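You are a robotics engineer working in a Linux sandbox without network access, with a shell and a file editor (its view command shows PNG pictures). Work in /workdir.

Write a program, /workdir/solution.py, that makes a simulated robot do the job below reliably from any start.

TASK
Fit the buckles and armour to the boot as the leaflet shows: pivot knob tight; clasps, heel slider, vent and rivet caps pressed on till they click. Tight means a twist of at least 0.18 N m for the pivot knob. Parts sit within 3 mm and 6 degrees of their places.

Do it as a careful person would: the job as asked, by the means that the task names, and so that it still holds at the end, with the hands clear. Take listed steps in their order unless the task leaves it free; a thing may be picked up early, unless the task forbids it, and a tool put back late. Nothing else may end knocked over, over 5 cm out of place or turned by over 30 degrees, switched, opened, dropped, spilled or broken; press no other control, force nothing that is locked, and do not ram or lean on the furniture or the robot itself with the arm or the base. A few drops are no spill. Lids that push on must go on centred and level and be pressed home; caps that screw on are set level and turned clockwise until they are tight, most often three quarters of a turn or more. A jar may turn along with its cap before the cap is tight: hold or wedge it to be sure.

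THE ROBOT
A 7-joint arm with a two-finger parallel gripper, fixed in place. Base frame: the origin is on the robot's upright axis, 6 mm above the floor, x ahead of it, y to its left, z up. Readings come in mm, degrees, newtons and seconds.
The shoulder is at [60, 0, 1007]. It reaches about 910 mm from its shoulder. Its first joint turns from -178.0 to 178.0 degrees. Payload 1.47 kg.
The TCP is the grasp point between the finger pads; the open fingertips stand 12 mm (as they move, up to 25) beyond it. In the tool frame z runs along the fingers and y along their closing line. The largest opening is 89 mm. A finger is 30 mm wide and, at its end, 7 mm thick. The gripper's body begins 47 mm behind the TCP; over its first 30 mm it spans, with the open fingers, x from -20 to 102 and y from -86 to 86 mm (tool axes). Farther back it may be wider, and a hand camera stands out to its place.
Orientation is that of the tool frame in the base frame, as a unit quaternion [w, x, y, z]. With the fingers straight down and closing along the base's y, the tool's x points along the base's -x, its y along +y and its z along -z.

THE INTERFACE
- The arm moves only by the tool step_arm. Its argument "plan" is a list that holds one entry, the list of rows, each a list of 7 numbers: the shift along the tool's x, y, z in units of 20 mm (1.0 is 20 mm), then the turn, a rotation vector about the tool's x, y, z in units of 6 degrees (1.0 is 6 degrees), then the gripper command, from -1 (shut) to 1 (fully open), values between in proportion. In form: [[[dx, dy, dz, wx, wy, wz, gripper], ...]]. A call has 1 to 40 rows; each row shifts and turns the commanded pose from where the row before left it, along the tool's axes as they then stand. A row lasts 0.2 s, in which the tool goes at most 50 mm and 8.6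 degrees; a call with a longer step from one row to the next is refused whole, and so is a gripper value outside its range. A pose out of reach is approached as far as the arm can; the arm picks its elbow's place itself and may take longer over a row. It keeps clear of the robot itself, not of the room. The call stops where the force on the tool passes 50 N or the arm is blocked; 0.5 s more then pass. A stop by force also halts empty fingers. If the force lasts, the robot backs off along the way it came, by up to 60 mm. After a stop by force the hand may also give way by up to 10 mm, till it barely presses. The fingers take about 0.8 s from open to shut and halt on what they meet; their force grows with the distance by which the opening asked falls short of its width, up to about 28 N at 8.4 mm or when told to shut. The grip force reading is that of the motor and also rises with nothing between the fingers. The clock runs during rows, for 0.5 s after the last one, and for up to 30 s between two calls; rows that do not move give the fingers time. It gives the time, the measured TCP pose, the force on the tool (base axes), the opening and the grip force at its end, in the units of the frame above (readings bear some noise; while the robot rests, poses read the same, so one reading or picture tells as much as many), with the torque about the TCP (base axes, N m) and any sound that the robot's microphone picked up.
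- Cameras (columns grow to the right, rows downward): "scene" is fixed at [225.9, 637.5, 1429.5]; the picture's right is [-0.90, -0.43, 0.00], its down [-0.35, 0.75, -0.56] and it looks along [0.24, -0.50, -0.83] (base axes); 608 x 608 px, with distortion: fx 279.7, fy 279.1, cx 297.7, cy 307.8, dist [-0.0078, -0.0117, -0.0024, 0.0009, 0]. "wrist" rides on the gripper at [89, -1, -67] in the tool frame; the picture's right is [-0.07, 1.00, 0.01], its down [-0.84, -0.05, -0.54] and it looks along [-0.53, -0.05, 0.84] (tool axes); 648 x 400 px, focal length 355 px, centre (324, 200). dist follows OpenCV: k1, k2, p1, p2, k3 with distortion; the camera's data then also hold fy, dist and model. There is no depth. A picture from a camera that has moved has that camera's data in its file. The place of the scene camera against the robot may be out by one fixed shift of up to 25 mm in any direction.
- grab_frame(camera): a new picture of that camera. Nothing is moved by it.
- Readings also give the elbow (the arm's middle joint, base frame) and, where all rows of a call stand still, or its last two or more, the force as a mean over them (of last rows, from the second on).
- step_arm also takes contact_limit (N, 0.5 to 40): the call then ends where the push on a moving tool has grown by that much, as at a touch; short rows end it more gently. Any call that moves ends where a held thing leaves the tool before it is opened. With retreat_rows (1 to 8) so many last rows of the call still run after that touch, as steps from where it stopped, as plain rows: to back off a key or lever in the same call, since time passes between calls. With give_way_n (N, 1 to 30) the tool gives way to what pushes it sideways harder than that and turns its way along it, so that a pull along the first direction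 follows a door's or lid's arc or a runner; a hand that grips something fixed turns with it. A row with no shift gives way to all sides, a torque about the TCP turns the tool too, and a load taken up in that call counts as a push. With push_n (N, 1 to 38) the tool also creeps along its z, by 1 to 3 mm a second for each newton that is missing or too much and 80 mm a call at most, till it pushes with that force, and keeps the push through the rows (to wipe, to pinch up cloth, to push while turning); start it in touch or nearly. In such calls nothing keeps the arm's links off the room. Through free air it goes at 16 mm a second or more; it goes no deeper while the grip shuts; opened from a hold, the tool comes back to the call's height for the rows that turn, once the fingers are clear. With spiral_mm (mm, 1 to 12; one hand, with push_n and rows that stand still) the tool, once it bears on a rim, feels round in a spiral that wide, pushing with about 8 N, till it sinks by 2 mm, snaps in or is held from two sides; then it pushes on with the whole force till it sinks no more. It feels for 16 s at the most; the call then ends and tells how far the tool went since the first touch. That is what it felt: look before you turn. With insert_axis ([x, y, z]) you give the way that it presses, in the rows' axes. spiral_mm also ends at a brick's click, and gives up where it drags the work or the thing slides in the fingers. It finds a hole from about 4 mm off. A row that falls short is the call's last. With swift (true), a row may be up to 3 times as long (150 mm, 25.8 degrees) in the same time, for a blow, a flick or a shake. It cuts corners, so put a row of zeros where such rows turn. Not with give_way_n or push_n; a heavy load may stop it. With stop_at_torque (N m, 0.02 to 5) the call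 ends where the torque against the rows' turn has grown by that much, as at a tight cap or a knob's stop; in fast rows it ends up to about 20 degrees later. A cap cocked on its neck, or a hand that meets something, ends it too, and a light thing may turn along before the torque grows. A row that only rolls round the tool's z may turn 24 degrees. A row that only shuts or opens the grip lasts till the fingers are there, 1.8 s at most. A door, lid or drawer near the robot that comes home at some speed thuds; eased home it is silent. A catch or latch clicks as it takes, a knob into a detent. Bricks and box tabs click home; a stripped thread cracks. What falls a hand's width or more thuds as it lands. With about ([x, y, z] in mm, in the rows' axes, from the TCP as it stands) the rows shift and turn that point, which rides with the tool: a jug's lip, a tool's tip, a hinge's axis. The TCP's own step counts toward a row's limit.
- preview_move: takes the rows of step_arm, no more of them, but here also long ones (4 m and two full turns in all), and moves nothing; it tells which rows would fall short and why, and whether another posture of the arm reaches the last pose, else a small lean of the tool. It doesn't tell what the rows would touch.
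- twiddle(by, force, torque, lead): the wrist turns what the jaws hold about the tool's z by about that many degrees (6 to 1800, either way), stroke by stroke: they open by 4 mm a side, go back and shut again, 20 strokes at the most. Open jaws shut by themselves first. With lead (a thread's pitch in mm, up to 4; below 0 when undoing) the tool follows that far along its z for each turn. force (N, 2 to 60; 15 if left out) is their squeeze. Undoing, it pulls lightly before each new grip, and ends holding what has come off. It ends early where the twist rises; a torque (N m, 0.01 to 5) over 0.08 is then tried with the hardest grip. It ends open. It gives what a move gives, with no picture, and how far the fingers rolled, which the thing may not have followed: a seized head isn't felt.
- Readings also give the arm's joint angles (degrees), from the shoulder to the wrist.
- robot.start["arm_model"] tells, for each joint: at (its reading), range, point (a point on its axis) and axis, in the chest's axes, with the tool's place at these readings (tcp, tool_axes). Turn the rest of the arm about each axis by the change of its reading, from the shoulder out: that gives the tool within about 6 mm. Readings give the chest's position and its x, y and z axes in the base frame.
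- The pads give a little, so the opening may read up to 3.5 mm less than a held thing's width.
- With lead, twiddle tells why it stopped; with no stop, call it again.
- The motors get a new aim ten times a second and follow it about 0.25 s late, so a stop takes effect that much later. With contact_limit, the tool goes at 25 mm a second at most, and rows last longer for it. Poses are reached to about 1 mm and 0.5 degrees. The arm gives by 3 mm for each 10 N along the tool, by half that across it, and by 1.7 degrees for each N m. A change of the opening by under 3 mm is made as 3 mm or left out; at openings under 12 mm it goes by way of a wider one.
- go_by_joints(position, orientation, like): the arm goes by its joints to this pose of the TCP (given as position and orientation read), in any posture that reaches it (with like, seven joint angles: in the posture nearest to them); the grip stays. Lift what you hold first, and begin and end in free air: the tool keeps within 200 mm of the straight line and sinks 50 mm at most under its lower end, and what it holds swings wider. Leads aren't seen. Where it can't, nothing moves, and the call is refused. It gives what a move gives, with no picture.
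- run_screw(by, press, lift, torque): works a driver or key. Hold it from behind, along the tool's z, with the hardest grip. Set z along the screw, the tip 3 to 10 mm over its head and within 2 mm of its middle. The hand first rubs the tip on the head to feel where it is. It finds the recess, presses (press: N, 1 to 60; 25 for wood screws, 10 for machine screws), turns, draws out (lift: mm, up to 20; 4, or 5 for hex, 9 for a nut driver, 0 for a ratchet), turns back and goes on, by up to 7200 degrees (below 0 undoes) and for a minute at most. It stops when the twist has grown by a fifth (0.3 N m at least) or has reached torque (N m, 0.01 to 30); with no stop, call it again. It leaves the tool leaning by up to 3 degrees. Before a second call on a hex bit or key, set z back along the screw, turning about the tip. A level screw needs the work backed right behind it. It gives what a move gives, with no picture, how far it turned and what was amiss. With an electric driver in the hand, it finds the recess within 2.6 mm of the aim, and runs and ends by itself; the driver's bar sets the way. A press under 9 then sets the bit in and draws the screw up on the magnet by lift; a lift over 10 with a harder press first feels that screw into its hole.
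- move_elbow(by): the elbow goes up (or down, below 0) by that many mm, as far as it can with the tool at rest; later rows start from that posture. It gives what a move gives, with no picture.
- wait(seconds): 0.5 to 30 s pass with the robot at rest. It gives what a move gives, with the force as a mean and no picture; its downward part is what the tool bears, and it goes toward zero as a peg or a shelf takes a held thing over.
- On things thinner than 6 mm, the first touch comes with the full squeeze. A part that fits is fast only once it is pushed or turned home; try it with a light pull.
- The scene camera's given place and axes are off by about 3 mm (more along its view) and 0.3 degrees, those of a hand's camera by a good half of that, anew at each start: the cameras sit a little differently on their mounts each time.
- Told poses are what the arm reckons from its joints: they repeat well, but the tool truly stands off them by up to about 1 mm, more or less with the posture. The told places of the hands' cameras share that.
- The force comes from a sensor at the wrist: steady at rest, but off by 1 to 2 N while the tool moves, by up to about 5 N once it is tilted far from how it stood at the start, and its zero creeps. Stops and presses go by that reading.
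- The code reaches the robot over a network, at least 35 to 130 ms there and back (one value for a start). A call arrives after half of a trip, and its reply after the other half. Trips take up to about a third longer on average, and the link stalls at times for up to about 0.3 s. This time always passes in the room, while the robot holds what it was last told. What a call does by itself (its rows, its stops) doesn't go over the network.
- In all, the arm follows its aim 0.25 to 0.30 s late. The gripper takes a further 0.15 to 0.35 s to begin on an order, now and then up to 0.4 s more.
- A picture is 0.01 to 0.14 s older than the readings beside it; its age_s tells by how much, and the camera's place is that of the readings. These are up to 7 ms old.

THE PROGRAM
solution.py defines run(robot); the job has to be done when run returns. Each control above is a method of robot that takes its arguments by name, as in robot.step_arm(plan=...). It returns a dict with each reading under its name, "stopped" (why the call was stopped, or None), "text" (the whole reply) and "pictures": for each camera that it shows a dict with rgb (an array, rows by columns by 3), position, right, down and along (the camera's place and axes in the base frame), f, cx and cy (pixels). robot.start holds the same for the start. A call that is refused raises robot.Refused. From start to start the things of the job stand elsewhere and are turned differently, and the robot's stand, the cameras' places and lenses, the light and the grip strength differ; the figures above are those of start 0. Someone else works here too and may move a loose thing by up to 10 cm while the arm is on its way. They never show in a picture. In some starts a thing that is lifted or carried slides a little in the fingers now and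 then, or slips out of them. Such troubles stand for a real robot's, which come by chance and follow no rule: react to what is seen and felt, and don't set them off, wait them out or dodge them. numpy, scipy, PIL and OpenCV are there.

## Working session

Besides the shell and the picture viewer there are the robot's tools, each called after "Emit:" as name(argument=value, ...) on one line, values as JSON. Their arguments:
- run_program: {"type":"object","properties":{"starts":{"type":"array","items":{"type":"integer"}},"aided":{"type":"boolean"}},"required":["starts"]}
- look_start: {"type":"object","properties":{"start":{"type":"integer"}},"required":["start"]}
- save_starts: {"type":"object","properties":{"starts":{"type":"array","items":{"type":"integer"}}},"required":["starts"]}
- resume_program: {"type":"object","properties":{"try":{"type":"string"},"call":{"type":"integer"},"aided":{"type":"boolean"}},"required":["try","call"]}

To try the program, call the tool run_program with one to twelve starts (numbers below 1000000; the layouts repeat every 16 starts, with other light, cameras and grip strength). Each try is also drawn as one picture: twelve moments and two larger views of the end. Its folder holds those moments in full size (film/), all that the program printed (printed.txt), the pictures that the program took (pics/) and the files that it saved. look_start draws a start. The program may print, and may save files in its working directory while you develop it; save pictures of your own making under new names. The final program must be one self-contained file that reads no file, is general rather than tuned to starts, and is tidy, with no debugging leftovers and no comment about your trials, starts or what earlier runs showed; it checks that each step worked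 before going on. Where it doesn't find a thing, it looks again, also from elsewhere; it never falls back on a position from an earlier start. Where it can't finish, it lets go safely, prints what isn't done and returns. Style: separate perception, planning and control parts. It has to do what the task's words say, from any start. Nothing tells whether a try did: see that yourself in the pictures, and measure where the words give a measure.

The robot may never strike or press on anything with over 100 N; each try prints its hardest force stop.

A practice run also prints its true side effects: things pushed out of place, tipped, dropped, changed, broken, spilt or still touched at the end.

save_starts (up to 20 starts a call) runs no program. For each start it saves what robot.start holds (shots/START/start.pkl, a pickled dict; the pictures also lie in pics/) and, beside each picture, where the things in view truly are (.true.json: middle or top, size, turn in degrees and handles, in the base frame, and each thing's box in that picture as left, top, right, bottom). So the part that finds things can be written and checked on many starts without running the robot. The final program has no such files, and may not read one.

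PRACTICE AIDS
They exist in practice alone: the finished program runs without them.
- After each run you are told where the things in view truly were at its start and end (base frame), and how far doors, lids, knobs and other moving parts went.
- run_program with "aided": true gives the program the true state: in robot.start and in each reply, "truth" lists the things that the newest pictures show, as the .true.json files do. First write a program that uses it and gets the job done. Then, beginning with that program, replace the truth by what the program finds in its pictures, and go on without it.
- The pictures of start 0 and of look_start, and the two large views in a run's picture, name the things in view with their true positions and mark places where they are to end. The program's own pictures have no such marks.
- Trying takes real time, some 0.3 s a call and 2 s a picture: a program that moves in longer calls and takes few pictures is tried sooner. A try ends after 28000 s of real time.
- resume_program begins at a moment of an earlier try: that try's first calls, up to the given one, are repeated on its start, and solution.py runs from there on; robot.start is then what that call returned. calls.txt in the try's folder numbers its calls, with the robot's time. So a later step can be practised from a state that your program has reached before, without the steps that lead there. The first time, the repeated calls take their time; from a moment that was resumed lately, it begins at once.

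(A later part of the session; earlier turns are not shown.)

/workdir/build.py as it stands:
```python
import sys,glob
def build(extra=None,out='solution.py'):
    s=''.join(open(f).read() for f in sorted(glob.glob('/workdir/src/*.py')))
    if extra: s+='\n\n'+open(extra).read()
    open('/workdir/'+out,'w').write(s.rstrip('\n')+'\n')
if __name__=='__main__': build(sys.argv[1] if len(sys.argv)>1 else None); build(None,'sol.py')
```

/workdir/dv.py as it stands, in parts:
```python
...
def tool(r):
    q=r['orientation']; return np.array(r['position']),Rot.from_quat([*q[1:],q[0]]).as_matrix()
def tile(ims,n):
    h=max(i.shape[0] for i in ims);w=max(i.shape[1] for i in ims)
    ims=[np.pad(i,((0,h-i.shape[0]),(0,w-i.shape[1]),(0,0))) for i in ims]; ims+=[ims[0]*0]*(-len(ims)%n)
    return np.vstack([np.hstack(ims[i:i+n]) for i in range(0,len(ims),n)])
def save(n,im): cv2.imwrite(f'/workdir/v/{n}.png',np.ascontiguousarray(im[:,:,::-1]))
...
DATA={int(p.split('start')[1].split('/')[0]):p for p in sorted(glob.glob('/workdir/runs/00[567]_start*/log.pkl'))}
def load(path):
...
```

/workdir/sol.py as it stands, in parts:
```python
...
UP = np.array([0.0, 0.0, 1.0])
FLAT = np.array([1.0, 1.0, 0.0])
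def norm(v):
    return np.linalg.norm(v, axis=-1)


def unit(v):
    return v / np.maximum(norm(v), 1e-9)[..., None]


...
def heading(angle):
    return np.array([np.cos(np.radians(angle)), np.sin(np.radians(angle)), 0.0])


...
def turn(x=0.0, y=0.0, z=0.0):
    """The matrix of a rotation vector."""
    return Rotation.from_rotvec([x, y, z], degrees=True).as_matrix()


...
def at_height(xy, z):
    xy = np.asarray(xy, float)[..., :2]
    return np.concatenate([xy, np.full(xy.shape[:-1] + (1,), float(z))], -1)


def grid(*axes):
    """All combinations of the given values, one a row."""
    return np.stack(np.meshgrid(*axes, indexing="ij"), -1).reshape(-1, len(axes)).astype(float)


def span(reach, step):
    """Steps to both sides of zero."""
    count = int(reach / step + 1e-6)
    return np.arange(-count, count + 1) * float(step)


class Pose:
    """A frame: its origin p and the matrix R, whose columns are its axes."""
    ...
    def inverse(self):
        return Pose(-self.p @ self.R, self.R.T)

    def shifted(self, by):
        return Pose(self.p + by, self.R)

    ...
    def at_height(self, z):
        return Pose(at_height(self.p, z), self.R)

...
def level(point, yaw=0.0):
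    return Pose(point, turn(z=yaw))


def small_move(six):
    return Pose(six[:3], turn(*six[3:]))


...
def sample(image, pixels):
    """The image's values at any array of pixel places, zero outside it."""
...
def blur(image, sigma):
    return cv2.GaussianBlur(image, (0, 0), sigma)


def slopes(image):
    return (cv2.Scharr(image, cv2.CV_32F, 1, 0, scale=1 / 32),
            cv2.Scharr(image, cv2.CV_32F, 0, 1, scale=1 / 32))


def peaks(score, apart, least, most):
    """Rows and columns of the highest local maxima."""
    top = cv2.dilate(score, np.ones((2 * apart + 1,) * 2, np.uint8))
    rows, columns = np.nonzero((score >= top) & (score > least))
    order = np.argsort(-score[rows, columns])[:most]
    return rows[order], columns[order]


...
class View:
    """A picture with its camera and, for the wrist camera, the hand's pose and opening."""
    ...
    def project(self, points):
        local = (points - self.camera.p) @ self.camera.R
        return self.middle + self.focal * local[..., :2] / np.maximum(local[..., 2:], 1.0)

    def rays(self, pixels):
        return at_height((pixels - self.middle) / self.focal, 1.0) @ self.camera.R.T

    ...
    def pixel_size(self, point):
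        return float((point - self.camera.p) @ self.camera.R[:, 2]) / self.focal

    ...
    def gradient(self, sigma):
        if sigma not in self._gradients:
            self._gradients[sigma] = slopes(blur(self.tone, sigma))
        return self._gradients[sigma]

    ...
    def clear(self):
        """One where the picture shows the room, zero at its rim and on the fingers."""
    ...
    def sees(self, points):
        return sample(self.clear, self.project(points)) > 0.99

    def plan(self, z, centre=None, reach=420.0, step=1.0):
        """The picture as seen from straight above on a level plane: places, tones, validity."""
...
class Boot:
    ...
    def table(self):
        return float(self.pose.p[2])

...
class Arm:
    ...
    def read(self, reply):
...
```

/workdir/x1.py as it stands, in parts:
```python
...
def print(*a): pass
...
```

View /workdir/v/a.png

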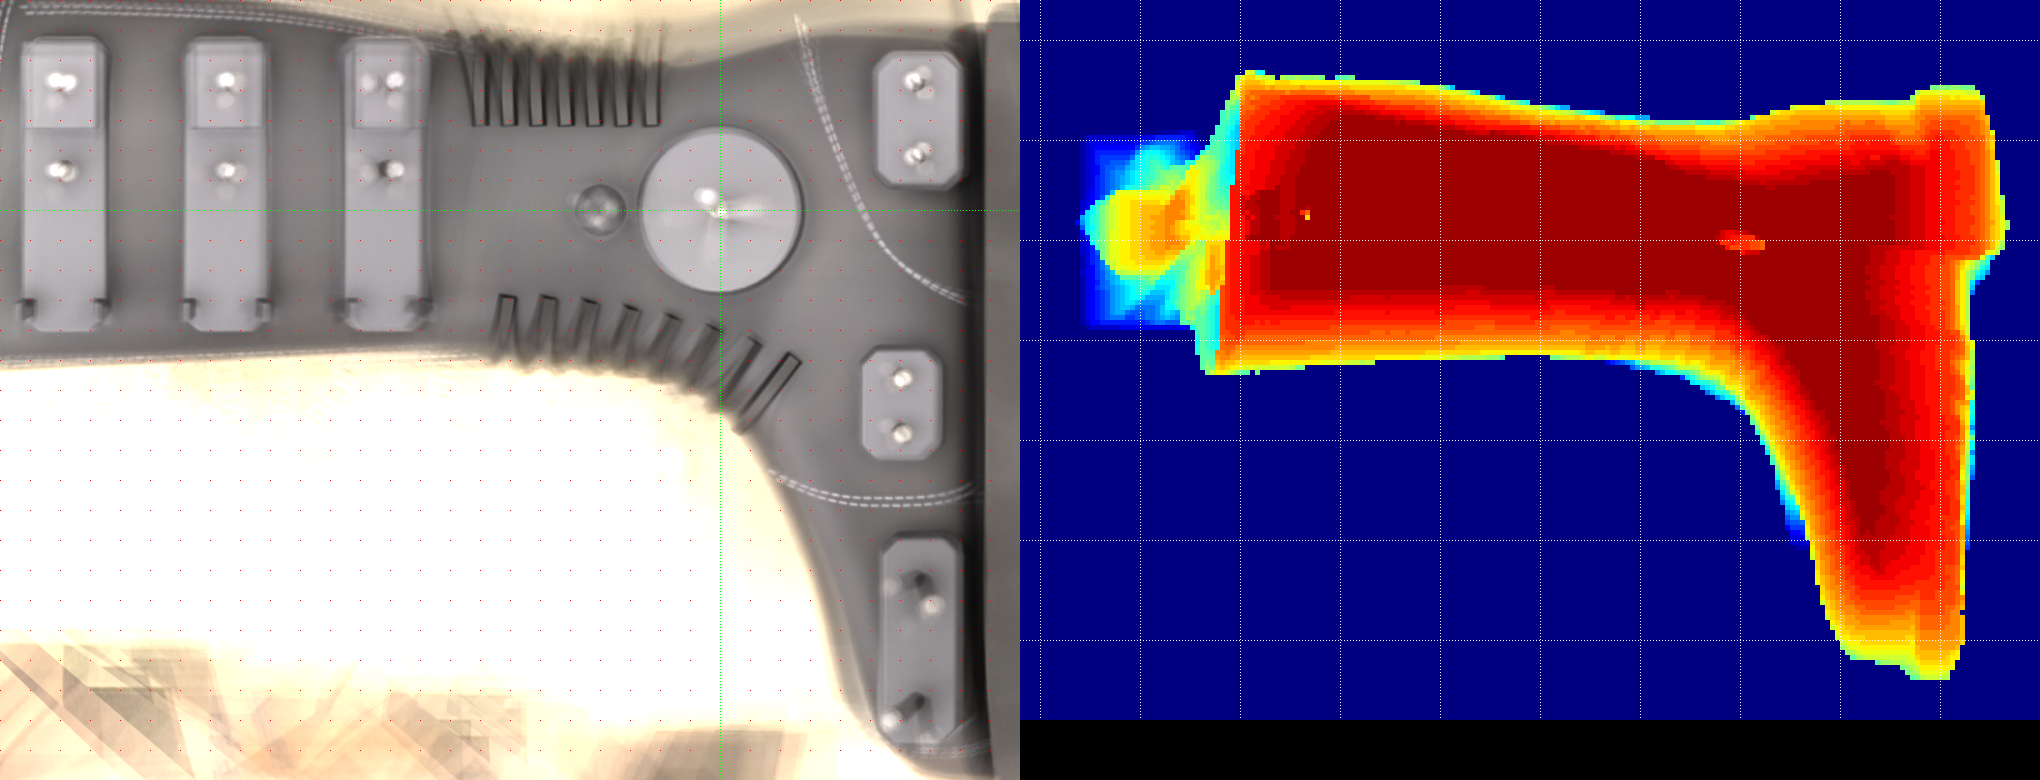

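```bash
cd /workdir
cat > src/b_shapes.py <<'E'
# ======================================================================================
# Shapes: the kit at its drawing size, and the hand
# ======================================================================================

# The boot's frame lies on the table under the pivot stud, x towards the sole, y to the heel.
SEAT = 122.0
BUCKLE_ROWS = (-218.0, -165.0, -112.0)
PINS = np.array([[x, y, 132.4] for x in BUCKLE_ROWS for y in (42, 14)] + [
    [-40, 0, 138.6], [0, 0, 146.4], [66, 42, 128.6], [66, 18, 128.6],
    [60, -55, 127.5], [60, -73, 127.5], [67, -122, 139.2], [67, -162, 139.2]])
PIN_RADIUS, PIN_FLAT, PIN_BEVEL = 3.0, 2.1, 1.2


def disc(radius, x=0.0, corners=24):
    return np.array([[x, 0.0] + radius * heading(360.0 * k / corners)[:2] for k in range(corners)])


def oblong(length, width, cut=0.0, x=0.0, y=0.0):
    """A rectangle's outline, anticlockwise, with its corners cut off."""
    a, b = length / 2, width / 2
    half = [(a, b - cut), (a - cut, b), (cut - a, b), (-a, b - cut)] if cut else [(a, b), (-a, b)]
    return np.vstack([half, np.negative(half)]) + [x, y]


def prism(outline, height):
    return [at_height(outline, 0.0), at_height(outline, height)]


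def bevelled(length, width, cut, shoulder, height, bevel):
    top = oblong(length - 2 * bevel, width - 2 * bevel, cut - 0.5 * bevel)
    return prism(oblong(length, width, cut), shoulder) + [at_height(top, height)]


def turned(*profile):
    return [at_height(disc(radius), z) for radius, z in profile]


def holes(xs, z, radius=3.4):
    return [at_height(disc(radius, x, 12), z) for x in xs]


def slots(count, pitch, length, width, z):
    return [at_height(oblong(width, length, x=(k - (count - 1) / 2) * pitch), z) for k in range(count)]


@dataclass(eq=False)
class Shape:
    """A convex solid lofted through rings, lying on z = 0, with dark marks that face up."""

    rings: list
    marks: list = field(default_factory=list)
    period: float = 180.0    # the turn after which it looks the same; zero if it is round

    @cached_property
    def corners(self):
        return np.vstack(self.rings)

    @cached_property
    def size(self):
        return np.ptp(self.corners, axis=0)

    @cached_property
    def centre(self):
        return self.corners.min(0) + self.size / 2

    @cached_property
    def edges(self):
        """Points on the edges, their directions, both faces' normals, and flags: sharp, mark."""
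        rings = np.array(self.rings)
        ahead = np.roll(rings, -1, axis=1)
        sides = unit(np.cross(ahead[:-1] - rings[:-1], rings[1:] - rings[:-1]))
        lid = np.broadcast_to(unit(rings[-1].mean(0) - rings[0].mean(0)), rings[:1].shape)
        faces = np.concatenate([-lid, sides, lid])
        lines = []
        for i, k in np.ndindex(rings.shape[:2]):
            sharp = faces[i, k] @ faces[i + 1, k] < 0.8
            lines.append((rings[i, k], ahead[i, k], faces[i, k], faces[i + 1, k], sharp, False))
            if i:
                lines.append((rings[i - 1, k], rings[i, k], faces[i, k - 1], faces[i, k], False, False))
        for mark in self.marks:
            lines += [(a, b, UP, UP, True, True) for a, b in zip(mark, np.roll(mark, -1, axis=0))
                      if len(mark) > 4 or norm(b - a) > 3]
        rows = []
        for a, b, *rest in lines:
            count = max(1, round(norm(b - a) / 2.0))
            rows += [(a + (b - a) * (k + 0.5) / count, unit(b - a), *rest) for k in range(count)]
        return [np.array(column) for column in zip(*rows)]

GUARD_HALF = [(22.3, 16.0), (8.7, 25.6), (-9.2, 25.6), (-51.6, 10.5)]
GUARD_OUTLINE = [(27.7, 0.0), *GUARD_HALF, (-56.5, 0.0), *[(x, -y) for x, y in GUARD_HALF[::-1]]]
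SHOULDER = np.array([60.0, 0.0, 1007.0])
def fingertip(opening):
    return 12.0 + np.sqrt(55.0 ** 2 - (opening / 2 - 9.0) ** 2) - 42.0
def finger_outlines(opening):
    tip = fingertip(opening)
    return [grid([-17,17],[s*(opening/2-1),s*(opening/2+12)],[tip+1,tip-70]) for s in (-1,1)]
E
cat > src/c3_parts.py <<'E'
# ======================================================================================
# Perception: the loose parts
# ======================================================================================


def visible_edges(shape, scale, pose, view):
    """The edge points that the view can show, in the part's frame, with directions and flags."""
    points, directions, face_a, face_b, sharp, mark = shape.edges
    points = points * scale
    to_eye = unit(pose.inverse()(view.camera.p) - points)
    a, b = (face_a * to_eye).sum(1), (face_b * to_eye).sum(1)
    keep = ((a > 0) != (b > 0)) | ((a > 0) & sharp)
    flank = np.maximum(a, b) * shape.size[2] / view.pixel_size(pose.p)
    keep &= (points[:, 2] > 0.01) | (flank > 3.0)
    keep &= view.sees(pose(points))
    return points[keep], directions[keep], mark[keep]


def edge_normals(view, pose, points, directions):
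    pixels = view.project(pose(points))
    along = unit(view.project(pose(points + 0.1 * directions)) - pixels)
    return pixels, np.column_stack([-along[:, 1], along[:, 0]])


def edge_strength(view, pixels, normals, mark, sigma):
    """The colour contrast across edges; a mark counts only where it is the darker side."""
    gx, gy = view.gradient(sigma)
    slope = sample(gx, pixels) * normals[..., :1] + sample(gy, pixels) * normals[..., 1:]
    grey = slope.mean(-1)
    colour = np.sqrt(grey ** 2 + 2 * ((slope - grey[..., None]) ** 2).sum(-1))
    return np.where(mark, np.maximum(grey, 0), colour)


def search_pose(view, shape, scale, pose, shifts, spins):
    """The best of all given shifts and turns of a part, both in its own frame."""
    points, directions, mark = (a[::2] for a in visible_edges(shape, scale, pose, view))
    best, best_score = pose, 0.0
    for spin in spins if len(points) else []:
        tried = pose @ Pose(R=turn(*spin))
        normals = edge_normals(view, tried, points, directions)[1]
        moves = shifts @ pose.R.T
        strength = edge_strength(view, view.project(tried(points) + moves[:, None]), normals, mark, 1.3)
        score = (strength / (strength + 0.06)).mean(1)
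        if score.max() > best_score:
            best, best_score = tried.shifted(moves[score.argmax()]), score.max()
    return best


def match_edges(view, shape, scale, pose, reach):
    """For each visible edge point: the picture's edge next to it, its normal and a weight."""
    points, directions, mark = visible_edges(shape, scale, pose, view)
    pixels, normals = edge_normals(view, pose, points, directions)
    steps = span(reach, 0.25)
    profile = edge_strength(view, pixels + steps[:, None, None] * normals, normals, mark, 0.8)
    profile = np.pad(profile, ((0, 0), (0, 1)))
    profile = cv2.GaussianBlur(profile, (1, 13), 0, sigmaY=2.0)[:, :-1]
    best = (profile * np.exp(-(steps[:, None] / reach) ** 2)).argmax(0)
    column = np.arange(len(points))
    for _ in range(4):
        best = np.clip(best, 1, len(steps) - 2)
        best += np.argmax([profile[best + k, column] for k in (-1, 0, 1)], axis=0) - 1
    inside = (best > 0) & (best < len(steps) - 1)
    before, top, after = (profile[np.clip(best, 1, len(steps) - 2) + k, column] for k in (-1, 0, 1))
    between = np.clip((after - before) / np.maximum(4 * top - 2 * (before + after), 1e-9), -1, 1)
    found = pixels + (steps[best] + 0.25 * between)[:, None] * normals
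    return points, found, normals, inside * top ** 2 / (top ** 2 + 0.035 ** 2), mark


def fit_pose(views, shape, scale, pose, free, reaches=(3.0, 2.0, 1.5)):
    """Refines the listed freedoms of a pose; gives it with the share of edges that agree."""
    def misses(x):
        move = np.zeros(6)
        move[free] = x
        moved = pose @ small_move(move)
        return moved, np.concatenate([((view.project(moved(points)) - found) * normals).sum(1)
                                      for view, (points, found, normals, _, _) in zip(views, matches)])

    for reach in reaches:
        matches = [match_edges(view, shape, scale, pose, reach) for view in views]
        weight = np.concatenate([match[3] for match in matches])
        if len(weight) < 8:
            return pose, 0.0
        x = np.zeros(len(free))
        miss = misses(x)[1]
        jacobian = np.column_stack([(misses(0.1 * e)[1] - miss) / 0.1 for e in np.eye(len(free))])
        for soft in (reach, reach / 2, reach / 4, reach / 4):
            trust = weight / (1 + ((miss + jacobian @ x) / soft) ** 2)
            normal = jacobian.T @ (jacobian * trust[:, None]) + 0.01 * np.eye(len(free))
            x = -np.linalg.solve(normal, jacobian.T @ (trust * miss))
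        pose, miss = misses(x)
    agreement = weight * np.exp(-(miss / 1.2) ** 2)
    mark = np.concatenate([match[4] for match in matches])
    shares = [agreement[group].mean() for group in (mark, ~mark) if group.sum() > 3]
    return pose, float(np.prod(shares) ** (1 / len(shares)))


E
python3 build.py; cat > t6.py <<'E'
from t3 import *
import sys
M={ # name: (params, builder, yaw offset from truth)
'ratchet strap':([97,18,4,5,38.5,3.5],lambda p:Shape(prism(oblong(*p[:3]),p[3]),holes([p[4]],p[3],p[5]),360),90),
'buckle frame':([58,25,11,14,3.5,3.4],lambda p:Shape(prism(oblong(*p[:2]),p[2]),holes([-p[3],p[3]],p[4],p[5])),90),
'buckle clasp':([50,17,3,13,15.7,2.5,5.6,10,1.6],lambda p:Shape(bevelled(*p[:6]),slots(7,*p[6:9],p[4]+.2)),90),
'ankle pad':([24,8,3.4],lambda p:Shape(prism(disc(p[0],0,48),p[1]),holes([0],p[1]-.6,p[2]),0),0),
'ankle guard':([27.7,22.3,16,8.7,25.6,-9.2,25.6,-51.6,10.5,-56.5,8,3.4],lambda p:Shape(prism([(p[0],0),*p[1:9].reshape(4,2),(p[9],0),*(p[1:9].reshape(4,2)[::-1]*[1,-1])],p[10]),holes([-40,0],p[10],p[11]),360),0),
'pivot knob':([13.5,10,7,14],lambda p:Shape(turned((p[0],0),(p[0],p[1]),(p[2],p[3])),[at_height(disc(p[2])[::-1],p[3])],0),0),
'air vent':([38,26,5,10,12.5,3,5,14,1.8],lambda p:Shape(bevelled(*p[:6]),slots(5,*p[6:9],p[4]+.2)),90),
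'heel slider':([46,30,5,10,13.7,3.5],lambda p:Shape(bevelled(*p[:6])),90),
'toe slider':([72,27,7,11,20,3.4],lambda p:Shape(prism(oblong(*p[:3]),p[3]),holes([-p[4],p[4]],p[3]-.6,p[5])),90),
'rivet cap':([7.8,9,4.5,11.3],lambda p:Shape(turned((p[0],0),(p[0],p[1]),(p[2],p[3])),[],0),0)}
def draw(v,sh,s,P,n=200):
    pts=visible_edges(sh,s,P,v)[0]; c=v.project(P(sh.centre*s)); k=n/((max(sh.size)+14)/v.pixel_size(P.p))
    im=cv2.warpAffine(v.rgb,np.array([[k,0,n/2-k*c[0]],[0,k,n/2-k*c[1]]]),(n,n),flags=cv2.INTER_CUBIC).clip(0,255).astype('u1')
    for q in ((v.project(P(pts))-c)*k+n/2).round().astype(int):
        if 0<=q.min() and q.max()<n: im[q[1],q[0]]=(0,255,0)
    return im
def shapefit(name,p,mk,inst):
    p=np.array(p,float);p0=p.copy()
    def sc(p): sh=mk(p); return np.mean([fit_pose(V,sh,s,P,[0,1,5],(1.5,))[1] for V,s,P in inst])-.002*((p-p0)**2).sum()
    for st in (.5,.25,.12):
        for I in inst: I[2]=fit_pose(I[0],mk(p),I[1],I[2],[0,1,5])[0]
        best=sc(p)
        for k in range(len(p)):
            for d in (st,-st):
                for _ in range(3):
                    q=p.copy();q[k]+=d;s=sc(q)
                    if s>best+1e-4: p,best=q,s
                    else: break
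    print(name,p,round(best,2)); return p
if __name__=='__main__':
  L=pickle.load(open('runs/004_start0/log.pkl','rb')); c=small_move([-2.35,-1.1,2.55,-.08,-.01,.16]); ims=[]
  W=[View(l['pic'],Pose(*tool(l['read'])),88.8,c) for l in L]
  for i,vs in zip((12,15,6,7,1,13,11,2,8,14),[(18,19),(20,21),(22,23),(24,25),(26,27),(28,29),(24,25,10,14),(32,33),(34,35),(36,37)]):
    t=L[0]['truth'][i]; p,mk,dy=M[t['name']]; sh=mk(np.array(p,float)); V=[W[k] for k in vs]
    P=level([*t['centre'][:2],734.2+(11.5 if i==2 else 0)],t['yaw']+dy)@Pose(-sh.centre*FLAT*.97)
    I=[V,.97,P]; p=shapefit(t['name'],p,mk,[I]); print('     ',I[2].p-P.p,fit_pose(V,mk(p),.97,I[2],[0,1,2,5])[0].p[2].round(1))
    ims+=[draw(v,mk(p),.97,I[2],260) for v in V[:2]]
  save('a',tile(ims,5))
E
time python3 t6.py
```

```text
pivot knob [13.5  11.75  7.12 14.  ] 0.87
      [-0.43 -0.    0.  ] 734.3
rivet cap [ 7.8  9.   4.5 11.3] 0.88
      [0.16 0.07 0.  ] 734.2
ankle pad [23.87  7.01  3.65] 0.81
      [-0.5  -0.32  0.  ] 734.1
ankle guard [ 26.95  21.68  16.     8.33  25.6   -8.95  25.6  -52.47  10.62 -56.62   8.74   3.65] 0.9
      [-0.   -0.78  0.  ] 734.2
buckle frame [58.01 25.   10.75 14.    4.25  3.78] 0.73
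      [-0.27  0.05  0.  ] 734.4
heel slider [45.62 30.    5.12  9.   13.7   3.5 ] 0.64
      [-0.49 -0.24  0.  ] 734.1
buckle clasp [49.25 17.13  2.51 12.75 16.2   2.38  4.85  9.5   1.72] 0.47
      [-0.26 -0.2   0.  ] 733.9
ratchet strap [95.75 17.62  4.37  6.5  38.13  3.5 ] 0.66
      [-0.17 -0.43  0.  ] 745.3
toe slider [71.75 27.    7.   10.37 20.    3.4 ] 0.87
      [-0.49  0.22  0.  ] 734.2
air vent [37.25 25.75  5.   10.01 12.25  3.    5.   14.    2.05] 0.71
      [-0.23 -0.33  0.  ] 734.2
real	0m3.156s
user	0m3.138s
sys	0m0.184s
```

View /workdir/v/a.png

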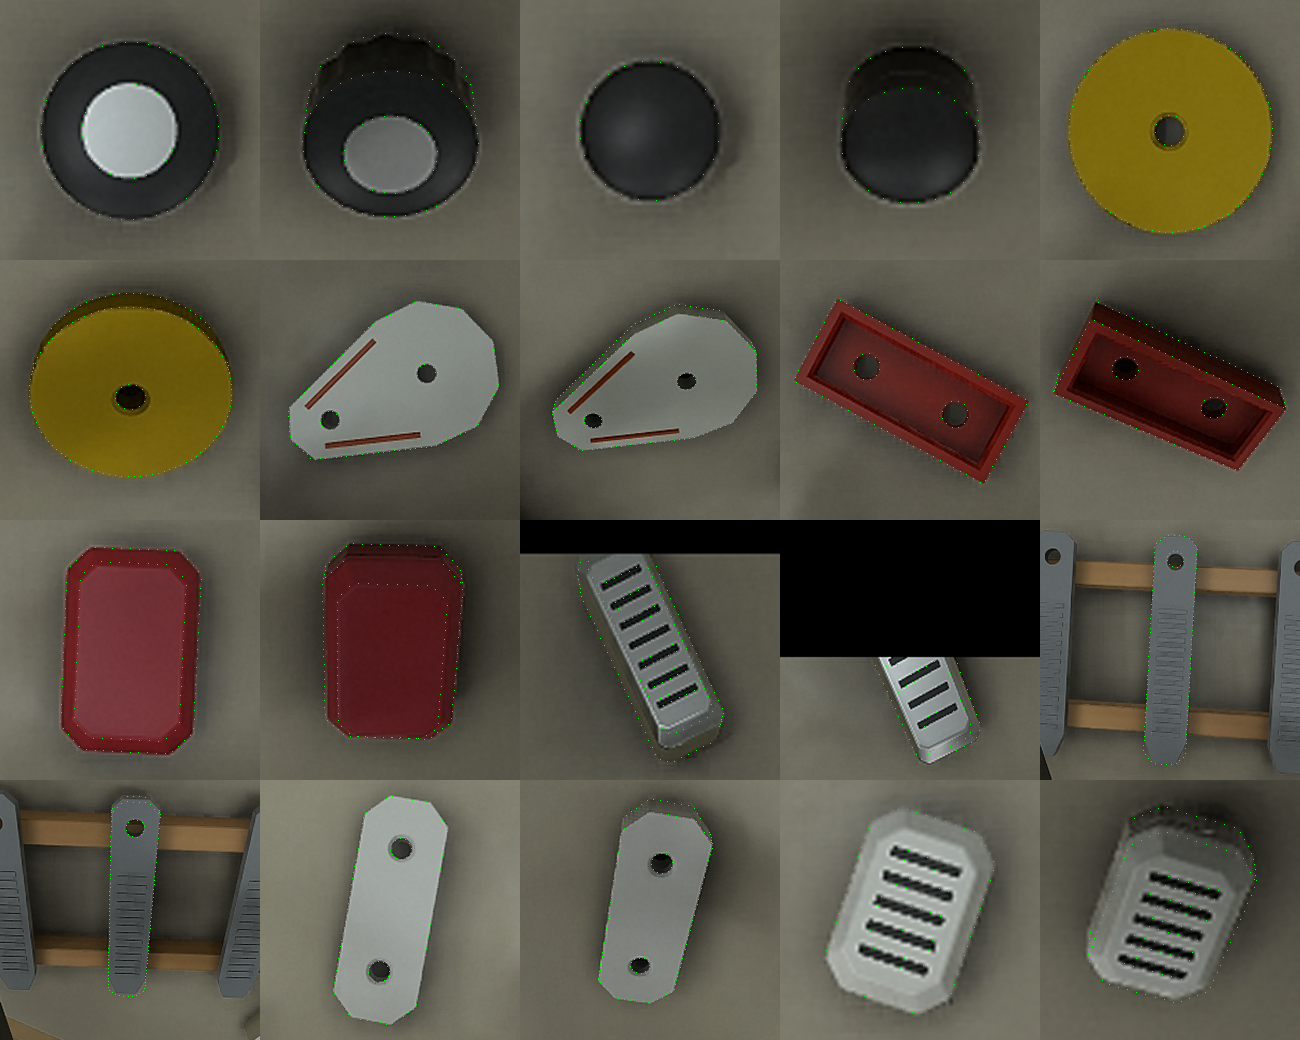

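```bash
cd /workdir; python3 - <<'E'
s=open('src/b_shapes.py').read()
i=s.index('GUARD_HALF =')
s=s[:i]+'''
def mirrored(half):
    return np.array(half + [(x, -y) for x, y in half[::-1] if y])


@dataclass(eq=False)
class Kind:
    """A sort of part: how it looks, where it is gripped and how it is fastened."""

    name: str
    shape: Shape
    colour: str
    fastening: str = "laid"    # laid, pressed or screwed
    grip_x: float = 0.0        # where along the part the fingers take it
    grip_z: float = 1.2        # how far over its underside the fingertips end
    rest_z: float = 0.0        # how far over the table it is kept


STRAP_OUTLINE = mirrored([(48, 4.5), (43.7, 9), (-41.5, 9), (-48.5, 4.5)])
GUARD_OUTLINE = mirrored([(27, 0), (21.8, 15.9), (8.3, 25.7), (-8.5, 25.7), (-52.5, 10.5), (-56.8, 0)])

STRAP = Kind("ratchet strap", Shape(prism(STRAP_OUTLINE, 5), holes([38], 5, 3.6), 360), "grey",
             grip_x=14.0, grip_z=0.0, rest_z=12.5)
FRAME = Kind("buckle frame", Shape(prism(oblong(58, 25), 11), holes([-14, 14], 4, 3.7)), "red")
CLASP = Kind("buckle clasp", Shape(bevelled(50, 17, 2.5, 13, 16, 2.4), slots(7, 5, 10, 1.7, 16.2)),
             "grey", "pressed", grip_z=7.5)
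PAD = Kind("ankle pad", Shape(prism(disc(24, corners=48), 8), holes([0], 7, 3.6), 0), "yellow")
GUARD = Kind("ankle guard", Shape(prism(GUARD_OUTLINE, 8), holes([-40, 0], 8, 3.6), 360), "white")
KNOB = Kind("pivot knob", Shape(turned((13.5, 0), (13.5, 11.7), (7.1, 14)),
                                [at_height(disc(7.1)[::-1], 14)], 0), "black", "screwed", grip_z=3.5)
VENT = Kind("air vent", Shape(bevelled(38, 26, 5, 9.5, 12.3, 3), slots(5, 5, 14, 2, 12.5)),
            "white", "pressed")
HEEL = Kind("heel slider", Shape(bevelled(46, 30, 5, 9.3, 13.7, 3.5)), "red", "pressed")
TOE = Kind("toe slider", Shape(prism(oblong(72, 27, 7), 11), holes([-20, 20], 10, 3.5)), "white")
CAP = Kind("rivet cap", Shape(turned((7.8, 0), (7.8, 9), (4.5, 11.3)), period=0), "black", "pressed")
KINDS = (STRAP, FRAME, CLASP, PAD, GUARD, KNOB, VENT, HEEL, TOE, CAP)

# The leaflet's steps: each part with its place on the boot.
STEPS = (
    *[(STRAP, level([x, -24, SEAT], 90)) for x in BUCKLE_ROWS],
    *[(FRAME, level([x, 28, SEAT + 5], 90)) for x in BUCKLE_ROWS],
    *[(CLASP, level([x, 28, SEAT + 9], 90)) for x in BUCKLE_ROWS],
    (PAD, level([0, 0, SEAT])),
    (GUARD, level([0, 0, SEAT + 8])),
    (KNOB, level([0, 0, SEAT + 16])),
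    (VENT, level([60, -64, SEAT], 90)),
    (HEEL, level([66, 30, SEAT], 90)),
    (TOE, level([67, -142, SEAT], 90)),
    *[(CAP, level([67, y, SEAT + 11])) for y in (-162, -122)],
)

'''+s[s.index('SHOULDER ='):]
open('src/b_shapes.py','w').write(s)
E
python3 build.py; cat >> dv.py <<'E'
def truth_pose(t,b):
    import sol
    k={k.name:k for k in sol.KINDS}.get(t['name'])
    if not k: return None,None
    return k,sol.level([*t['centre'][:2],b.table+k.rest_z*b.scale],t['yaw']+(0 if k is sol.GUARD else 90))@sol.Pose(-k.shape.centre*sol.FLAT*b.scale)
E
cat > t7.py <<'E'
from t6 import *
S={};XY=[]
for i in sorted(DATA):
    b,V,T=load(i)
    for t in T:
        k,P=truth_pose(t,b)
        if not k: continue
        XY.append([*b.pose.inverse()(P.p)[:2],KINDS.index(k)])
        for v in V[1:]:
            if not v.sees(P(k.shape.corners*b.scale)).all(): continue
            q=b.pose.inverse()(P.p+np.linspace(0,1,60)[:,None]*(v.camera.p-P.p))/b.scale
            if ((q[:,2]<130)&(q[:,0]>-335)&(q[:,0]<135)&(q[:,1]<90)&((q[:,1]>-75)|((q[:,0]>5)&(q[:,1]>-225)))).any(): continue
            P2,g=fit_pose([v],k.shape,b.scale,P,[0,1,5] if k.shape.period else [0,1])
            top=k.shape.rings[1]; c=top.mean(0); pts=np.vstack([c+(top-c)*f for f in (.6,.75,.85)])
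            body=np.median(sample(v.tone,v.project(P2(pts*b.scale))),0); ring=np.median(sample(v.tone,v.project(P2((top+unit(top-c)*16)*b.scale))),0)
            S.setdefault(k.name,[]).append([g,norm(P2.p-P.p),body[0]-body[1],body[1]-body[2],(body-ring).mean(),(body-ring)[2],ring[0]-ring[1],ring[1]-ring[2]])
for n,a in S.items():
    a=np.percentile(a,[2,50,98],axis=0); print(n[:12].ljust(12),' | '.join(' '.join(f'{x:5.2f}' for x in c) for c in a.T))
XY=np.array(XY); G=np.full((19,60),' ')
for x,y,k in XY: G[int((220-y)/26),int((x+620)/20)]='sfcpgkvhtr'[int(k)]
for r in range(19): print(str(220-26*r).rjust(4),''.join(G[r]))
print(XY.min(0),XY.max(0))
E
python3 t7.py
```

```text
ratchet stra  0.55  0.71  0.86 |  0.17  1.16  5.22 | -0.08  0.02  0.08 | -0.10 -0.00  0.05 | -0.27 -0.13  0.07 | -0.17  0.02  0.21 | -0.03  0.07  0.23 | -0.01  0.15  0.29
buckle frame  0.00  0.39  0.75 |  0.23  1.45  4.56 |  0.56  0.83  1.03 | -0.14  0.02  0.27 | -0.92 -0.68 -0.42 | -1.22 -0.82 -0.48 | -0.01  0.08  0.23 | -0.00  0.16  0.30
ankle pad     0.34  0.61  0.85 |  0.12  1.41  2.63 |  0.09  0.16  0.30 |  0.53  1.23  1.72 | -0.44 -0.32 -0.10 | -1.42 -1.07 -0.55 | -0.00  0.08  0.22 |  0.01  0.16  0.32
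ankle guard   0.57  0.80  0.95 |  0.32  1.16  2.27 | -0.06  0.04  0.08 | -0.04  0.04  0.09 |  0.07  0.27  0.42 |  0.14  0.39  0.59 | -0.02  0.08  0.18 |  0.05  0.17  0.32
toe slider    0.70  0.84  0.93 |  0.15  1.14  2.96 | -0.08  0.04  0.09 | -0.05  0.04  0.10 |  0.02  0.28  0.40 |  0.09  0.41  0.57 | -0.01  0.08  0.23 |  0.01  0.17  0.32
buckle clasp  0.21  0.53  0.69 |  0.17  1.19  3.19 | -0.06  0.03  0.09 | -0.08  0.02  0.10 | -0.20  0.16  0.66 | -0.13  0.26  0.78 | -0.02  0.08  0.23 | -0.01  0.15  0.30
pivot knob    0.69  0.86  0.97 |  0.20  0.94  2.15 | -0.07  0.04  0.10 | -0.08  0.03  0.10 | -1.03 -0.79 -0.59 | -0.94 -0.67 -0.46 | -0.01  0.08  0.23 |  0.01  0.17  0.31
heel slider   0.54  0.63  0.81 |  0.29  1.31  2.43 |  0.57  0.80  1.01 | -0.08  0.05  0.50 | -0.71 -0.49 -0.30 | -0.99 -0.69 -0.38 | -0.01  0.09  0.23 | -0.01  0.16  0.30
air vent      0.55  0.67  0.78 |  0.31  1.26  2.70 | -0.06  0.04  0.11 | -0.04  0.05  0.10 | -0.02  0.16  0.33 |  0.05  0.29  0.45 |  0.00  0.08  0.20 |  0.01  0.17  0.32
rivet cap     0.62  0.84  0.96 |  0.29  1.19  2.78 | -0.05  0.06  0.14 | -0.07  0.07  0.21 | -1.12 -0.86 -0.71 | -1.05 -0.77 -0.59 | -0.01  0.08  0.23 |  0.00  0.17  0.32
 220                                                             
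 194                                                             
 168                                       hh v     r            
 142                                        f                    
 116           h                            v h v v              
  90         f                              h  h k               
  64              f                        kch r   ck            
  38      f fffc f                         rh       r            
  12   ff f  f  f                            h h  f              
 -14    fft cf  ff                        v       f              
 -40      fff    f                         g  ggg t  ttr         
 -66     f        t     c c   ccc          ghgggg rt rft         
 -92   f     sss sf f cc ccfccc cc          h  g    t t r        
-118    ss ssssssvs   c c    cf  t          p   p k  rt          
-144      s ss ss s           h  c  c       p  kkc v             
-170      ss sss s  c   c      c  c       p  p   frv rr          
-196               c hc  c   cc c          p  pprk v r           
-222                                            kk r             
-248                                                             
[-569.1  -236.37    0.  ] [416.15 166.03   9.  ]
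```

```bash
cd /workdir; python3 - <<'E'
s=open('src/b_shapes.py').read()
s=s.replace('''Shape(prism(oblong(58, 25), 11), holes([-14, 14], 4, 3.7)), "red")''','''Shape(prism(oblong(58, 25), 11),
                                   [at_height(oblong(52, 19), 11), *holes([-14, 14], 4, 3.7)]), "red")''')
s=s.replace('''PIN_RADIUS, PIN_FLAT, PIN_BEVEL = 3.0, 2.1, 1.2
''','''PIN_RADIUS, PIN_FLAT, PIN_BEVEL = 3.0, 2.1, 1.2
BOOT_OUTLINE = [(-265, -66), (-110, -54), (-30, -61), (3, -84), (25, -128), (40, -180), (55, -207),
                (103, -219), (112, -205), (114, -22), (126, -10), (122, 76), (88, 77), (84, 70),
                (40, 67), (0, 58), (-45, 58), (-165, 78), (-250, 84)]
HOLDER_POST = [(-322, -15), (-262, -15), (-256, 26), (-322, 26)]
HOLDER_FOOT = [(-328, -43), (-272, -43), (-272, 52), (-328, 52)]
FIXTURE = ((BOOT_OUTLINE, 122.0), (HOLDER_POST, 88.0), (HOLDER_FOOT, 12.0))
''')
open('src/b_shapes.py','w').write(s)
E
cat >> src/c3_parts.py <<'E'
@dataclass(eq=False)
class Part:
    """A part where it was last seen."""

    kind: Kind
    pose: Pose
    scale: float
    score: float = 1.0

    @property
    def centre(self):
        return self.pose(self.kind.shape.centre * self.scale)

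    @property
    def corners(self):
        return self.pose(self.kind.shape.corners * self.scale)

    @property
    def points(self):
        return self.pose(self.kind.shape.edges[0] * self.scale)

    def covers(self, point):
        shape = self.kind.shape
        offset = self.pose.inverse()(point) / self.scale - shape.centre
        return bool((abs(offset) < shape.size / 2 + 2)[:2].all())

    def overlaps(self, other):
        return self.covers(other.centre) or other.covers(self.centre)


def has_colour(colour, tone, ground):
    """Whether tones are of a named colour, given the brightness of what lies around."""
    red, yellow = tone[..., 0] - tone[..., 1], tone[..., 1] - tone[..., 2]
    light = tone.mean(-1) - ground
    plain = (abs(red) < 0.22) & (abs(yellow) < 0.28)
    return {"red": red > 0.4,
            "yellow": (red < 0.45) & (yellow > 0.45),
            "black": plain & (light < -0.33),
            "grey": plain & (light > -0.55),
            "white": plain & (light > -0.2)}[colour]


def looks_right(view, part):
    ring = part.kind.shape.rings[1] * part.scale
    outward = ring - ring.mean(0)
    body = np.vstack([ring - share * outward for share in (0.15, 0.25, 0.4)])
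    tone = np.median(sample(view.tone, view.project(part.pose(body))), axis=0)
    around = sample(view.tone, view.project(part.pose(ring + 12 * unit(outward)))).mean(-1)
    return bool(has_colour(part.kind.colour, tone, np.percentile(around, 65)))


def refit(view, part, reach=3.0, spin=6.0):
    """The part as the view shows it on the same level, close to where it is thought to be."""
    shape = part.kind.shape
    step = float(np.clip(1.5 * view.pixel_size(part.centre), 0.7, 1.5))
    shifts = grid(span(reach, step), span(reach, step), [0])
    spins = grid([0], [0], span(spin, 2) if shape.period else [0])
    pose = search_pose(view, shape, part.scale, part.pose, shifts, spins)
    pose, score = fit_pose([view], shape, part.scale, pose, [0, 1, 5] if shape.period else [0, 1])
    return replace(part, pose=pose, score=score)


def outline_scores(directions, shape, scale, step):
    """How well a shape's top fits at each cell of a plan, and at which turn it fits best."""
    points, along, face_a, face_b, _, mark = shape.edges
    outline = (points[:, 2] > 0.01) & (np.minimum(face_a[:, 2], face_b[:, 2]) < 0.1) & (abs(along[:, 2]) < 0.1)
    points, along = (a[outline | mark, :2] @ [1, 1j] for a in (points * scale / step, along))
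    half = int(abs(points).max()) + 1
    yaws = np.arange(0, shape.period or 1, min(15.0, 180.0 / half))
    scores = []
    for spin in np.exp(1j * np.radians(yaws)):
        kernel = np.zeros((2 * half + 1,) * 2, complex)
        cells = np.round(points * spin) + half * (1 + 1j)
        np.add.at(kernel, (cells.imag.astype(int), cells.real.astype(int)), -(along * spin) ** 2)
        scores.append(sum(cv2.filter2D(image, -1, weights.astype(np.float32) / len(points))
                          for image, weights in zip(directions, (kernel.real, kernel.imag))))
    return np.max(scores, axis=0), yaws[np.argmax(scores, axis=0)]


def edge_directions(tone, valid):
    """Two images that give the direction of each edge, whichever side is the brighter."""
    gx, gy = slopes(blur(tone, 0.6))
    doubled = ((gx + 1j * gy) ** 2).mean(-1)
    doubled *= cv2.erode(valid.astype(np.uint8), np.ones((5, 5), np.uint8)) / (abs(doubled) + 0.04 ** 2)
    return [blur(image.astype(np.float32), 0.6) for image in (doubled.real, doubled.imag)]


def find_parts(view, kinds, table, scale, centre=None, reach=400.0, step=1.5):
    """All parts of the given kinds that the view shows lying on the table."""
    places, tone, valid = view.plan(table + 12 * scale, centre, reach, step)
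    if not valid.any():
        return []
    directions = edge_directions(tone, valid)
    ground = cv2.medianBlur((tone.mean(-1) * 40).astype(np.uint8), 2 * int(30 / step) + 1) / 40.0
    found = []
    for kind in kinds:
        shape = kind.shape
        score, yaw = outline_scores(directions, shape, scale, step)
        tinted = (has_colour(kind.colour, tone, ground) & valid).astype(np.float32)
        score *= blur(tinted, 0.3 * shape.size[1] / step) > 0.25
        for cell in zip(*peaks(score, int(8 / step), 0.25, 10)):
            for flip in (0, 180) if shape.period == 360 else (0,):
                pose = level(at_height(places[cell], table + kind.rest_z * scale), yaw[cell] + flip)
                part = refit(view, Part(kind, pose, scale), reach=4.5)
                if part.score > 0.35 and view.sees(part.corners).mean() > 0.8 and looks_right(view, part):
                    found.append(part)
    return best_apart(found)


def best_apart(parts):
    """Of parts that claim the same place, the one that explains the most."""
    kept = []
    for part in sorted(parts, key=lambda p: -p.score * p.kind.shape.size[0] ** 0.2):
        if not any(part.overlaps(other) for other in kept):
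            kept.append(part)
    return kept


def stereo_points(views):
    """Points in the room, from features that two of the views share."""
    sift, matcher = cv2.SIFT_create(contrastThreshold=0.02), cv2.BFMatcher()
    features = [(view, *sift.detectAndCompute(view.rgb.mean(-1).astype(np.uint8), view.clear.astype(np.uint8)))
                for view in views]
    points = [np.zeros((0, 3))]
    for (a, keys_a, looks_a), (b, keys_b, looks_b) in combinations(features, 2):
        base = b.camera.p - a.camera.p
        if min(len(keys_a), len(keys_b)) < 10 or norm(base) < 60:
            continue
        pairs = [m for m, n in matcher.knnMatch(looks_a, looks_b, k=2) if m.distance < 0.8 * n.distance]
        if not pairs:
            continue
        ray_a = unit(a.rays(np.array([keys_a[m.queryIdx].pt for m in pairs])))
        ray_b = unit(b.rays(np.array([keys_b[m.trainIdx].pt for m in pairs])))
        across = np.cross(ray_a, ray_b)
        depth = (np.cross(base, ray_b) * across).sum(1) / np.maximum(norm(across) ** 2, 1e-9)
        meet = (abs(unit(across) @ base) < 2.5) & (depth > 80)
        points.append((a.camera.p + depth[:, None] * ray_a)[meet])
    return np.vstack(points)


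def find_leaflet(views, boot):
    """Points that cover the leaflet's leaning face, or None if the views don't show it."""
    points = stereo_points(views)
    local = boot.pose.inverse()(points) / boot.scale
    off_boot = np.array([cv2.pointPolygonTest(np.float32(BOOT_OUTLINE), (x, y), True) < -15
                         for x, y, _ in local], bool)
    points = points[off_boot & (local[:, 2] > 20) & (local[:, 2] < 300) & (norm(local) < 750)]
    if len(points) < 40:
        return None
    trios = points[np.random.default_rng(0).integers(len(points), size=(3, 600))]
    normals = unit(np.cross(trios[1] - trios[0], trios[2] - trios[0]))
    near = abs(points @ normals.T - (trios[0] * normals).sum(1)) < 3.0
    near &= (abs(normals[:, 2]) < 0.8) & (norm(normals) > 0.5)
    points = points[near[:, near.sum(0).argmax()]]
    if len(points) < 40:
        return None
    middle = points.mean(0)
    normal = np.linalg.svd(points - middle, full_matrices=False)[2][2]
    across = unit(np.cross(normal, UP))
    rise = np.cross(across, normal)
    side = (points - middle) @ across
    heights = np.arange(0, 275 * boot.scale, 7) + boot.table - middle[2]
    return middle + grid(np.arange(side.min() - 40, side.max() + 40, 8), heights) @ [across, rise / rise[2]]


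E
python3 build.py; cat > t8.py <<'E'
from t6 import *
for i in sorted(DATA):
    b,V,T=load(i); t0=time.time(); F=[]
    SV=[v for v in V if v.tag=='survey']
    for v in SV: F+=find_parts(v,KINDS,b.table,b.scale)
    F=best_apart(F); T=[t for t in T if truth_pose(t,b)[0]]
    ok=lambda f,t: f.kind.name==t['name'] and norm(f.centre-t['centre'])<7
    print(i,round(time.time()-t0),'min',round(min(f.score for f in F if any(ok(f,t) for t in T)),2),'miss',[(t['name'],b.pose.inverse()(t['centre'])[:2].round().tolist()) for t in T if not any(ok(f,t) for f in F)],'extra',[(f.kind.name[-5:],round(f.score,2),*b.pose.inverse()(f.centre)[:2].astype(int).tolist()) for f in F if not any(ok(f,t) for t in T) and f.score>.45])
    Lf=find_leaflet(SV[:3]+V[1:2],b)
    if Lf is not None: q=b.pose.inverse()(Lf); q=q[q[:,2]<1]; print('     leaf',q[0,:2].round(),q[-1,:2].round())
v=V[-1]; X=grid(np.arange(-30,30,.2),[-44.4],np.arange(-30,20,.2)).reshape(300,250,3)
ims=[]
for sg in (1,-1):
    im=(sample(v.rgb,v.project(v.tool(X*[1,sg,1])))*2).clip(0,255).astype('u1').transpose(1,0,2).copy(); im[::50,::5]=(255,0,0); im[::5,::50]=(255,0,0); ims.append(im)
save('a',tile(ims,2))
E
python3 t8.py
```

```text
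1 28 min 0.41 miss [] extra [('t cap', 0.79, 354, 117), ('t cap', 0.7, -350, 151), ('t cap', 0.63, -469, 190), ('t cap', 0.58, -351, 191), ('t cap', 0.55, 92, -108), ('t cap', 0.52, -505, -207), ('t cap', 0.52, -200, 142), ('t cap', 0.5, 99, 3), ('t cap', 0.47, 65, -205), ('t cap', 0.46, -423, 86)]
2 29 min 0.48 miss [] extra [('t cap', 0.96, 259, 78), ('strap', 0.57, 371, -613), ('lider', 0.53, 87, -103), ('strap', 0.48, 422, -501), ('t cap', 0.61, -251, 251), ('t cap', 0.57, -354, 247), (' knob', 0.47, -188, 211), ('t cap', 0.51, -608, -272), ('t cap', 0.49, 348, -553), ('t cap', 0.49, -139, 207), ('t cap', 0.47, -113, 199), ('t cap', 0.47, -339, -272), ('t cap', 0.47, -189, 186), ('t cap', 0.47, -440, 167), ('t cap', 0.46, -332, 170), ('t cap', 0.45, 336, -525), ('t cap', 0.45, 37, 116)]
3 29 min 0.5 miss [('buckle frame', [-443.0, -15.0])] extra [('t cap', 0.83, 354, 65), ('lider', 0.58, -440, -23), ('t cap', 0.69, -336, 216), ('strap', 0.47, 154, 5), ('strap', 0.46, 360, -594), ('t cap', 0.64, -336, 173), ('t cap', 0.62, -429, 187), ('t cap', 0.58, -294, 192), ('t cap', 0.55, 407, -456), ('t cap', 0.52, -422, 252), ('t cap', 0.51, -143, 108), ('t cap', 0.51, -322, 167), ('t cap', 0.5, 66, -212), ('t cap', 0.49, -151, 259), ('t cap', 0.48, 102, 5), ('t cap', 0.47, 402, -437), ('t cap', 0.47, -125, 122), ('t cap', 0.46, 333, -523), ('t cap', 0.46, 81, -211)]
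4 33 min 0.42 miss [('buckle frame', [-461.0, -45.0])] extra [('t cap', 0.87, 355, 80), ('lider', 0.62, -458, -40), ('t cap', 0.73, -376, 143), ('t cap', 0.64, -509, 172), ('t cap', 0.56, -404, 340), ('t cap', 0.56, -493, -169), ('t cap', 0.54, -314, 30), ('t cap', 0.52, -152, 157), ('t cap', 0.51, 102, 4), ('t cap', 0.5, -361, 312), ('t cap', 0.5, -182, 162), ('t cap', 0.48, -243, 53), ('t cap', 0.48, -366, -215), ('t cap', 0.46, -110, -60), ('t cap', 0.45, -353, -178)]
5 31 min 0.61 miss [] extra [('t cap', 0.62, -417, -137), ('t cap', 0.62, -261, 237), ('t cap', 0.6, -365, 235), ('t cap', 0.57, -430, -92), ('t cap', 0.52, 106, 4), ('t cap', 0.5, -117, 192), ('t cap', 0.5, -166, 201), ('t cap', 0.5, -146, 202), ('t cap', 0.49, 63, -220), ('t cap', 0.48, 81, -220), ('t cap', 0.47, -444, 157), ('t cap', 0.46, -700, -273), ('t cap', 0.46, -1, -93), ('t cap', 0.46, -99, 180), ('t cap', 0.46, -135, 212), ('t cap', 0.46, -191, 177)]
6 32 min 0.36 miss [('buckle frame', [-452.0, 17.0]), ('buckle frame', [-382.0, -3.0])] extra [('t cap', 0.92, 356, 39), ('lider', 0.65, -377, 1), ('strap', 0.54, -386, 122), ('lider', 0.58, -450, 9), ('strap', 0.49, 31, -45), ('guard', 0.48, -163, 130), ('t cap', 0.61, 94, -195), ('t cap', 0.56, -300, 109), ('t cap', 0.56, -372, 250), ('t cap', 0.54, -315, 31), ('t cap', 0.5, -246, 56), ('t cap', 0.49, -341, 168), ('t cap', 0.49, -224, 137), ('t cap', 0.48, -347, 314), ('t cap', 0.47, -447, 302), ('t cap', 0.47, -413, 78), ('t cap', 0.47, -242, 106), ('t cap', 0.46, -172, 22), ('t cap', 0.46, 352, -543)]
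7 33 min 0.41 miss [('buckle frame', [-108.0, -142.0])] extra [('strap', 0.52, -361, -147), ('lider', 0.57, -101, -148), ('strap', 0.49, 42, -119), ('t cap', 0.58, -182, 200), ('t cap', 0.55, -388, 234), ('t cap', 0.53, 99, -119), ('t cap', 0.51, -467, 160), ('t cap', 0.49, -257, 61), ('t cap', 0.49, -175, 189), ('t cap', 0.48, -415, -122), ('t cap', 0.47, -260, 22), ('t cap', 0.46, 109, 5)]
8 30 min 0.53 miss [] extra [('t cap', 0.91, 286, 27), ('strap', 0.48, -360, 178), ('t cap', 0.54, -392, 252), ('t cap', 0.49, 113, 5), ('t cap', 0.49, 90, -235), ('t cap', 0.48, -191, 134), ('t cap', 0.46, -248, 118)]
9 31 min 0.4 miss [('buckle clasp', [-221.0, -124.0])] extra [('t cap', 0.75, -412, 247), ('t cap', 0.52, -391, 211), ('t cap', 0.52, -221, 158), ('t cap', 0.51, -335, 170), ('t cap', 0.51, 80, -205), ('t cap', 0.48, -331, 192), ('t cap', 0.48, 99, 4), ('t cap', 0.48, -332, 204), ('t cap', 0.47, -239, 355), ('t cap', 0.46, -138, -16)]
     leaf [-181.  126.] [-586.  176.]
10 31 min 0.58 miss [] extra [('t cap', 0.97, 373, -59), ('t cap', 0.62, -534, 168), ('t cap', 0.58, -348, 162), ('t cap', 0.56, -441, 193), ('t cap', 0.52, -221, 229), ('t cap', 0.51, -237, 189), ('t cap', 0.49, 105, 4)]
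11 36 min 0.41 miss [('buckle frame', [-467.0, -20.0])] extra [('t cap', 0.86, 307, -3), ('strap', 0.55, -617, 138), ('lider', 0.58, -462, -13), ('strap', 0.49, -493, 137), ('t cap', 0.6, -312, 119), ('t cap', 0.56, 335, -536), ('t cap', 0.54, 90, -236), ('t cap', 0.53, -372, 114), ('t cap', 0.53, -312, 147), ('t cap', 0.53, -268, 65), ('t cap', 0.52, -402, 128), ('t cap', 0.52, -403, 164), ('t cap', 0.51, 114, 5), ('t cap', 0.51, -360, 109), ('t cap', 0.49, -344, 117), ('t cap', 0.49, 103, -215), ('t cap', 0.48, -279, 242), ('t cap', 0.46, 74, -238), ('t cap', 0.45, -226, -329)]
12 30 min 0.61 miss [] extra [('t cap', 0.89, 345, 114), ('t cap', 0.68, -288, 209), ('t cap', 0.55, -192, 153), ('t cap', 0.52, -384, 235), ('t cap', 0.48, 108, 4), ('t cap', 0.46, -168, 141)]
13 31 min 0.41 miss [] extra [('t cap', 0.93, 259, -24), ('strap', 0.46, 157, -30), ('strap', 0.45, 38, -21), ('t cap', 0.53, -326, 379), ('t cap', 0.49, -71, 218), ('t cap', 0.48, -284, 305), ('t cap', 0.48, 104, 4), ('t cap', 0.47, -289, 257), ('t cap', 0.46, 67, -217), ('t cap', 0.45, -425, 264)]
14 29 min 0.59 miss [] extra [('t cap', 0.87, 229, -33), ('t cap', 0.69, -469, 253), ('t cap', 0.63, -375, 202), ('t cap', 0.58, 92, -190), ('t cap', 0.55, -251, 263), ('t cap', 0.51, -217, -54), ('t cap', 0.5, -422, 246), ('t cap', 0.49, -261, 218), ('t cap', 0.48, 64, -208), ('t cap', 0.46, -233, 55), ('t cap', 0.46, -389, 229), ('t cap', 0.45, 97, -108)]
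```

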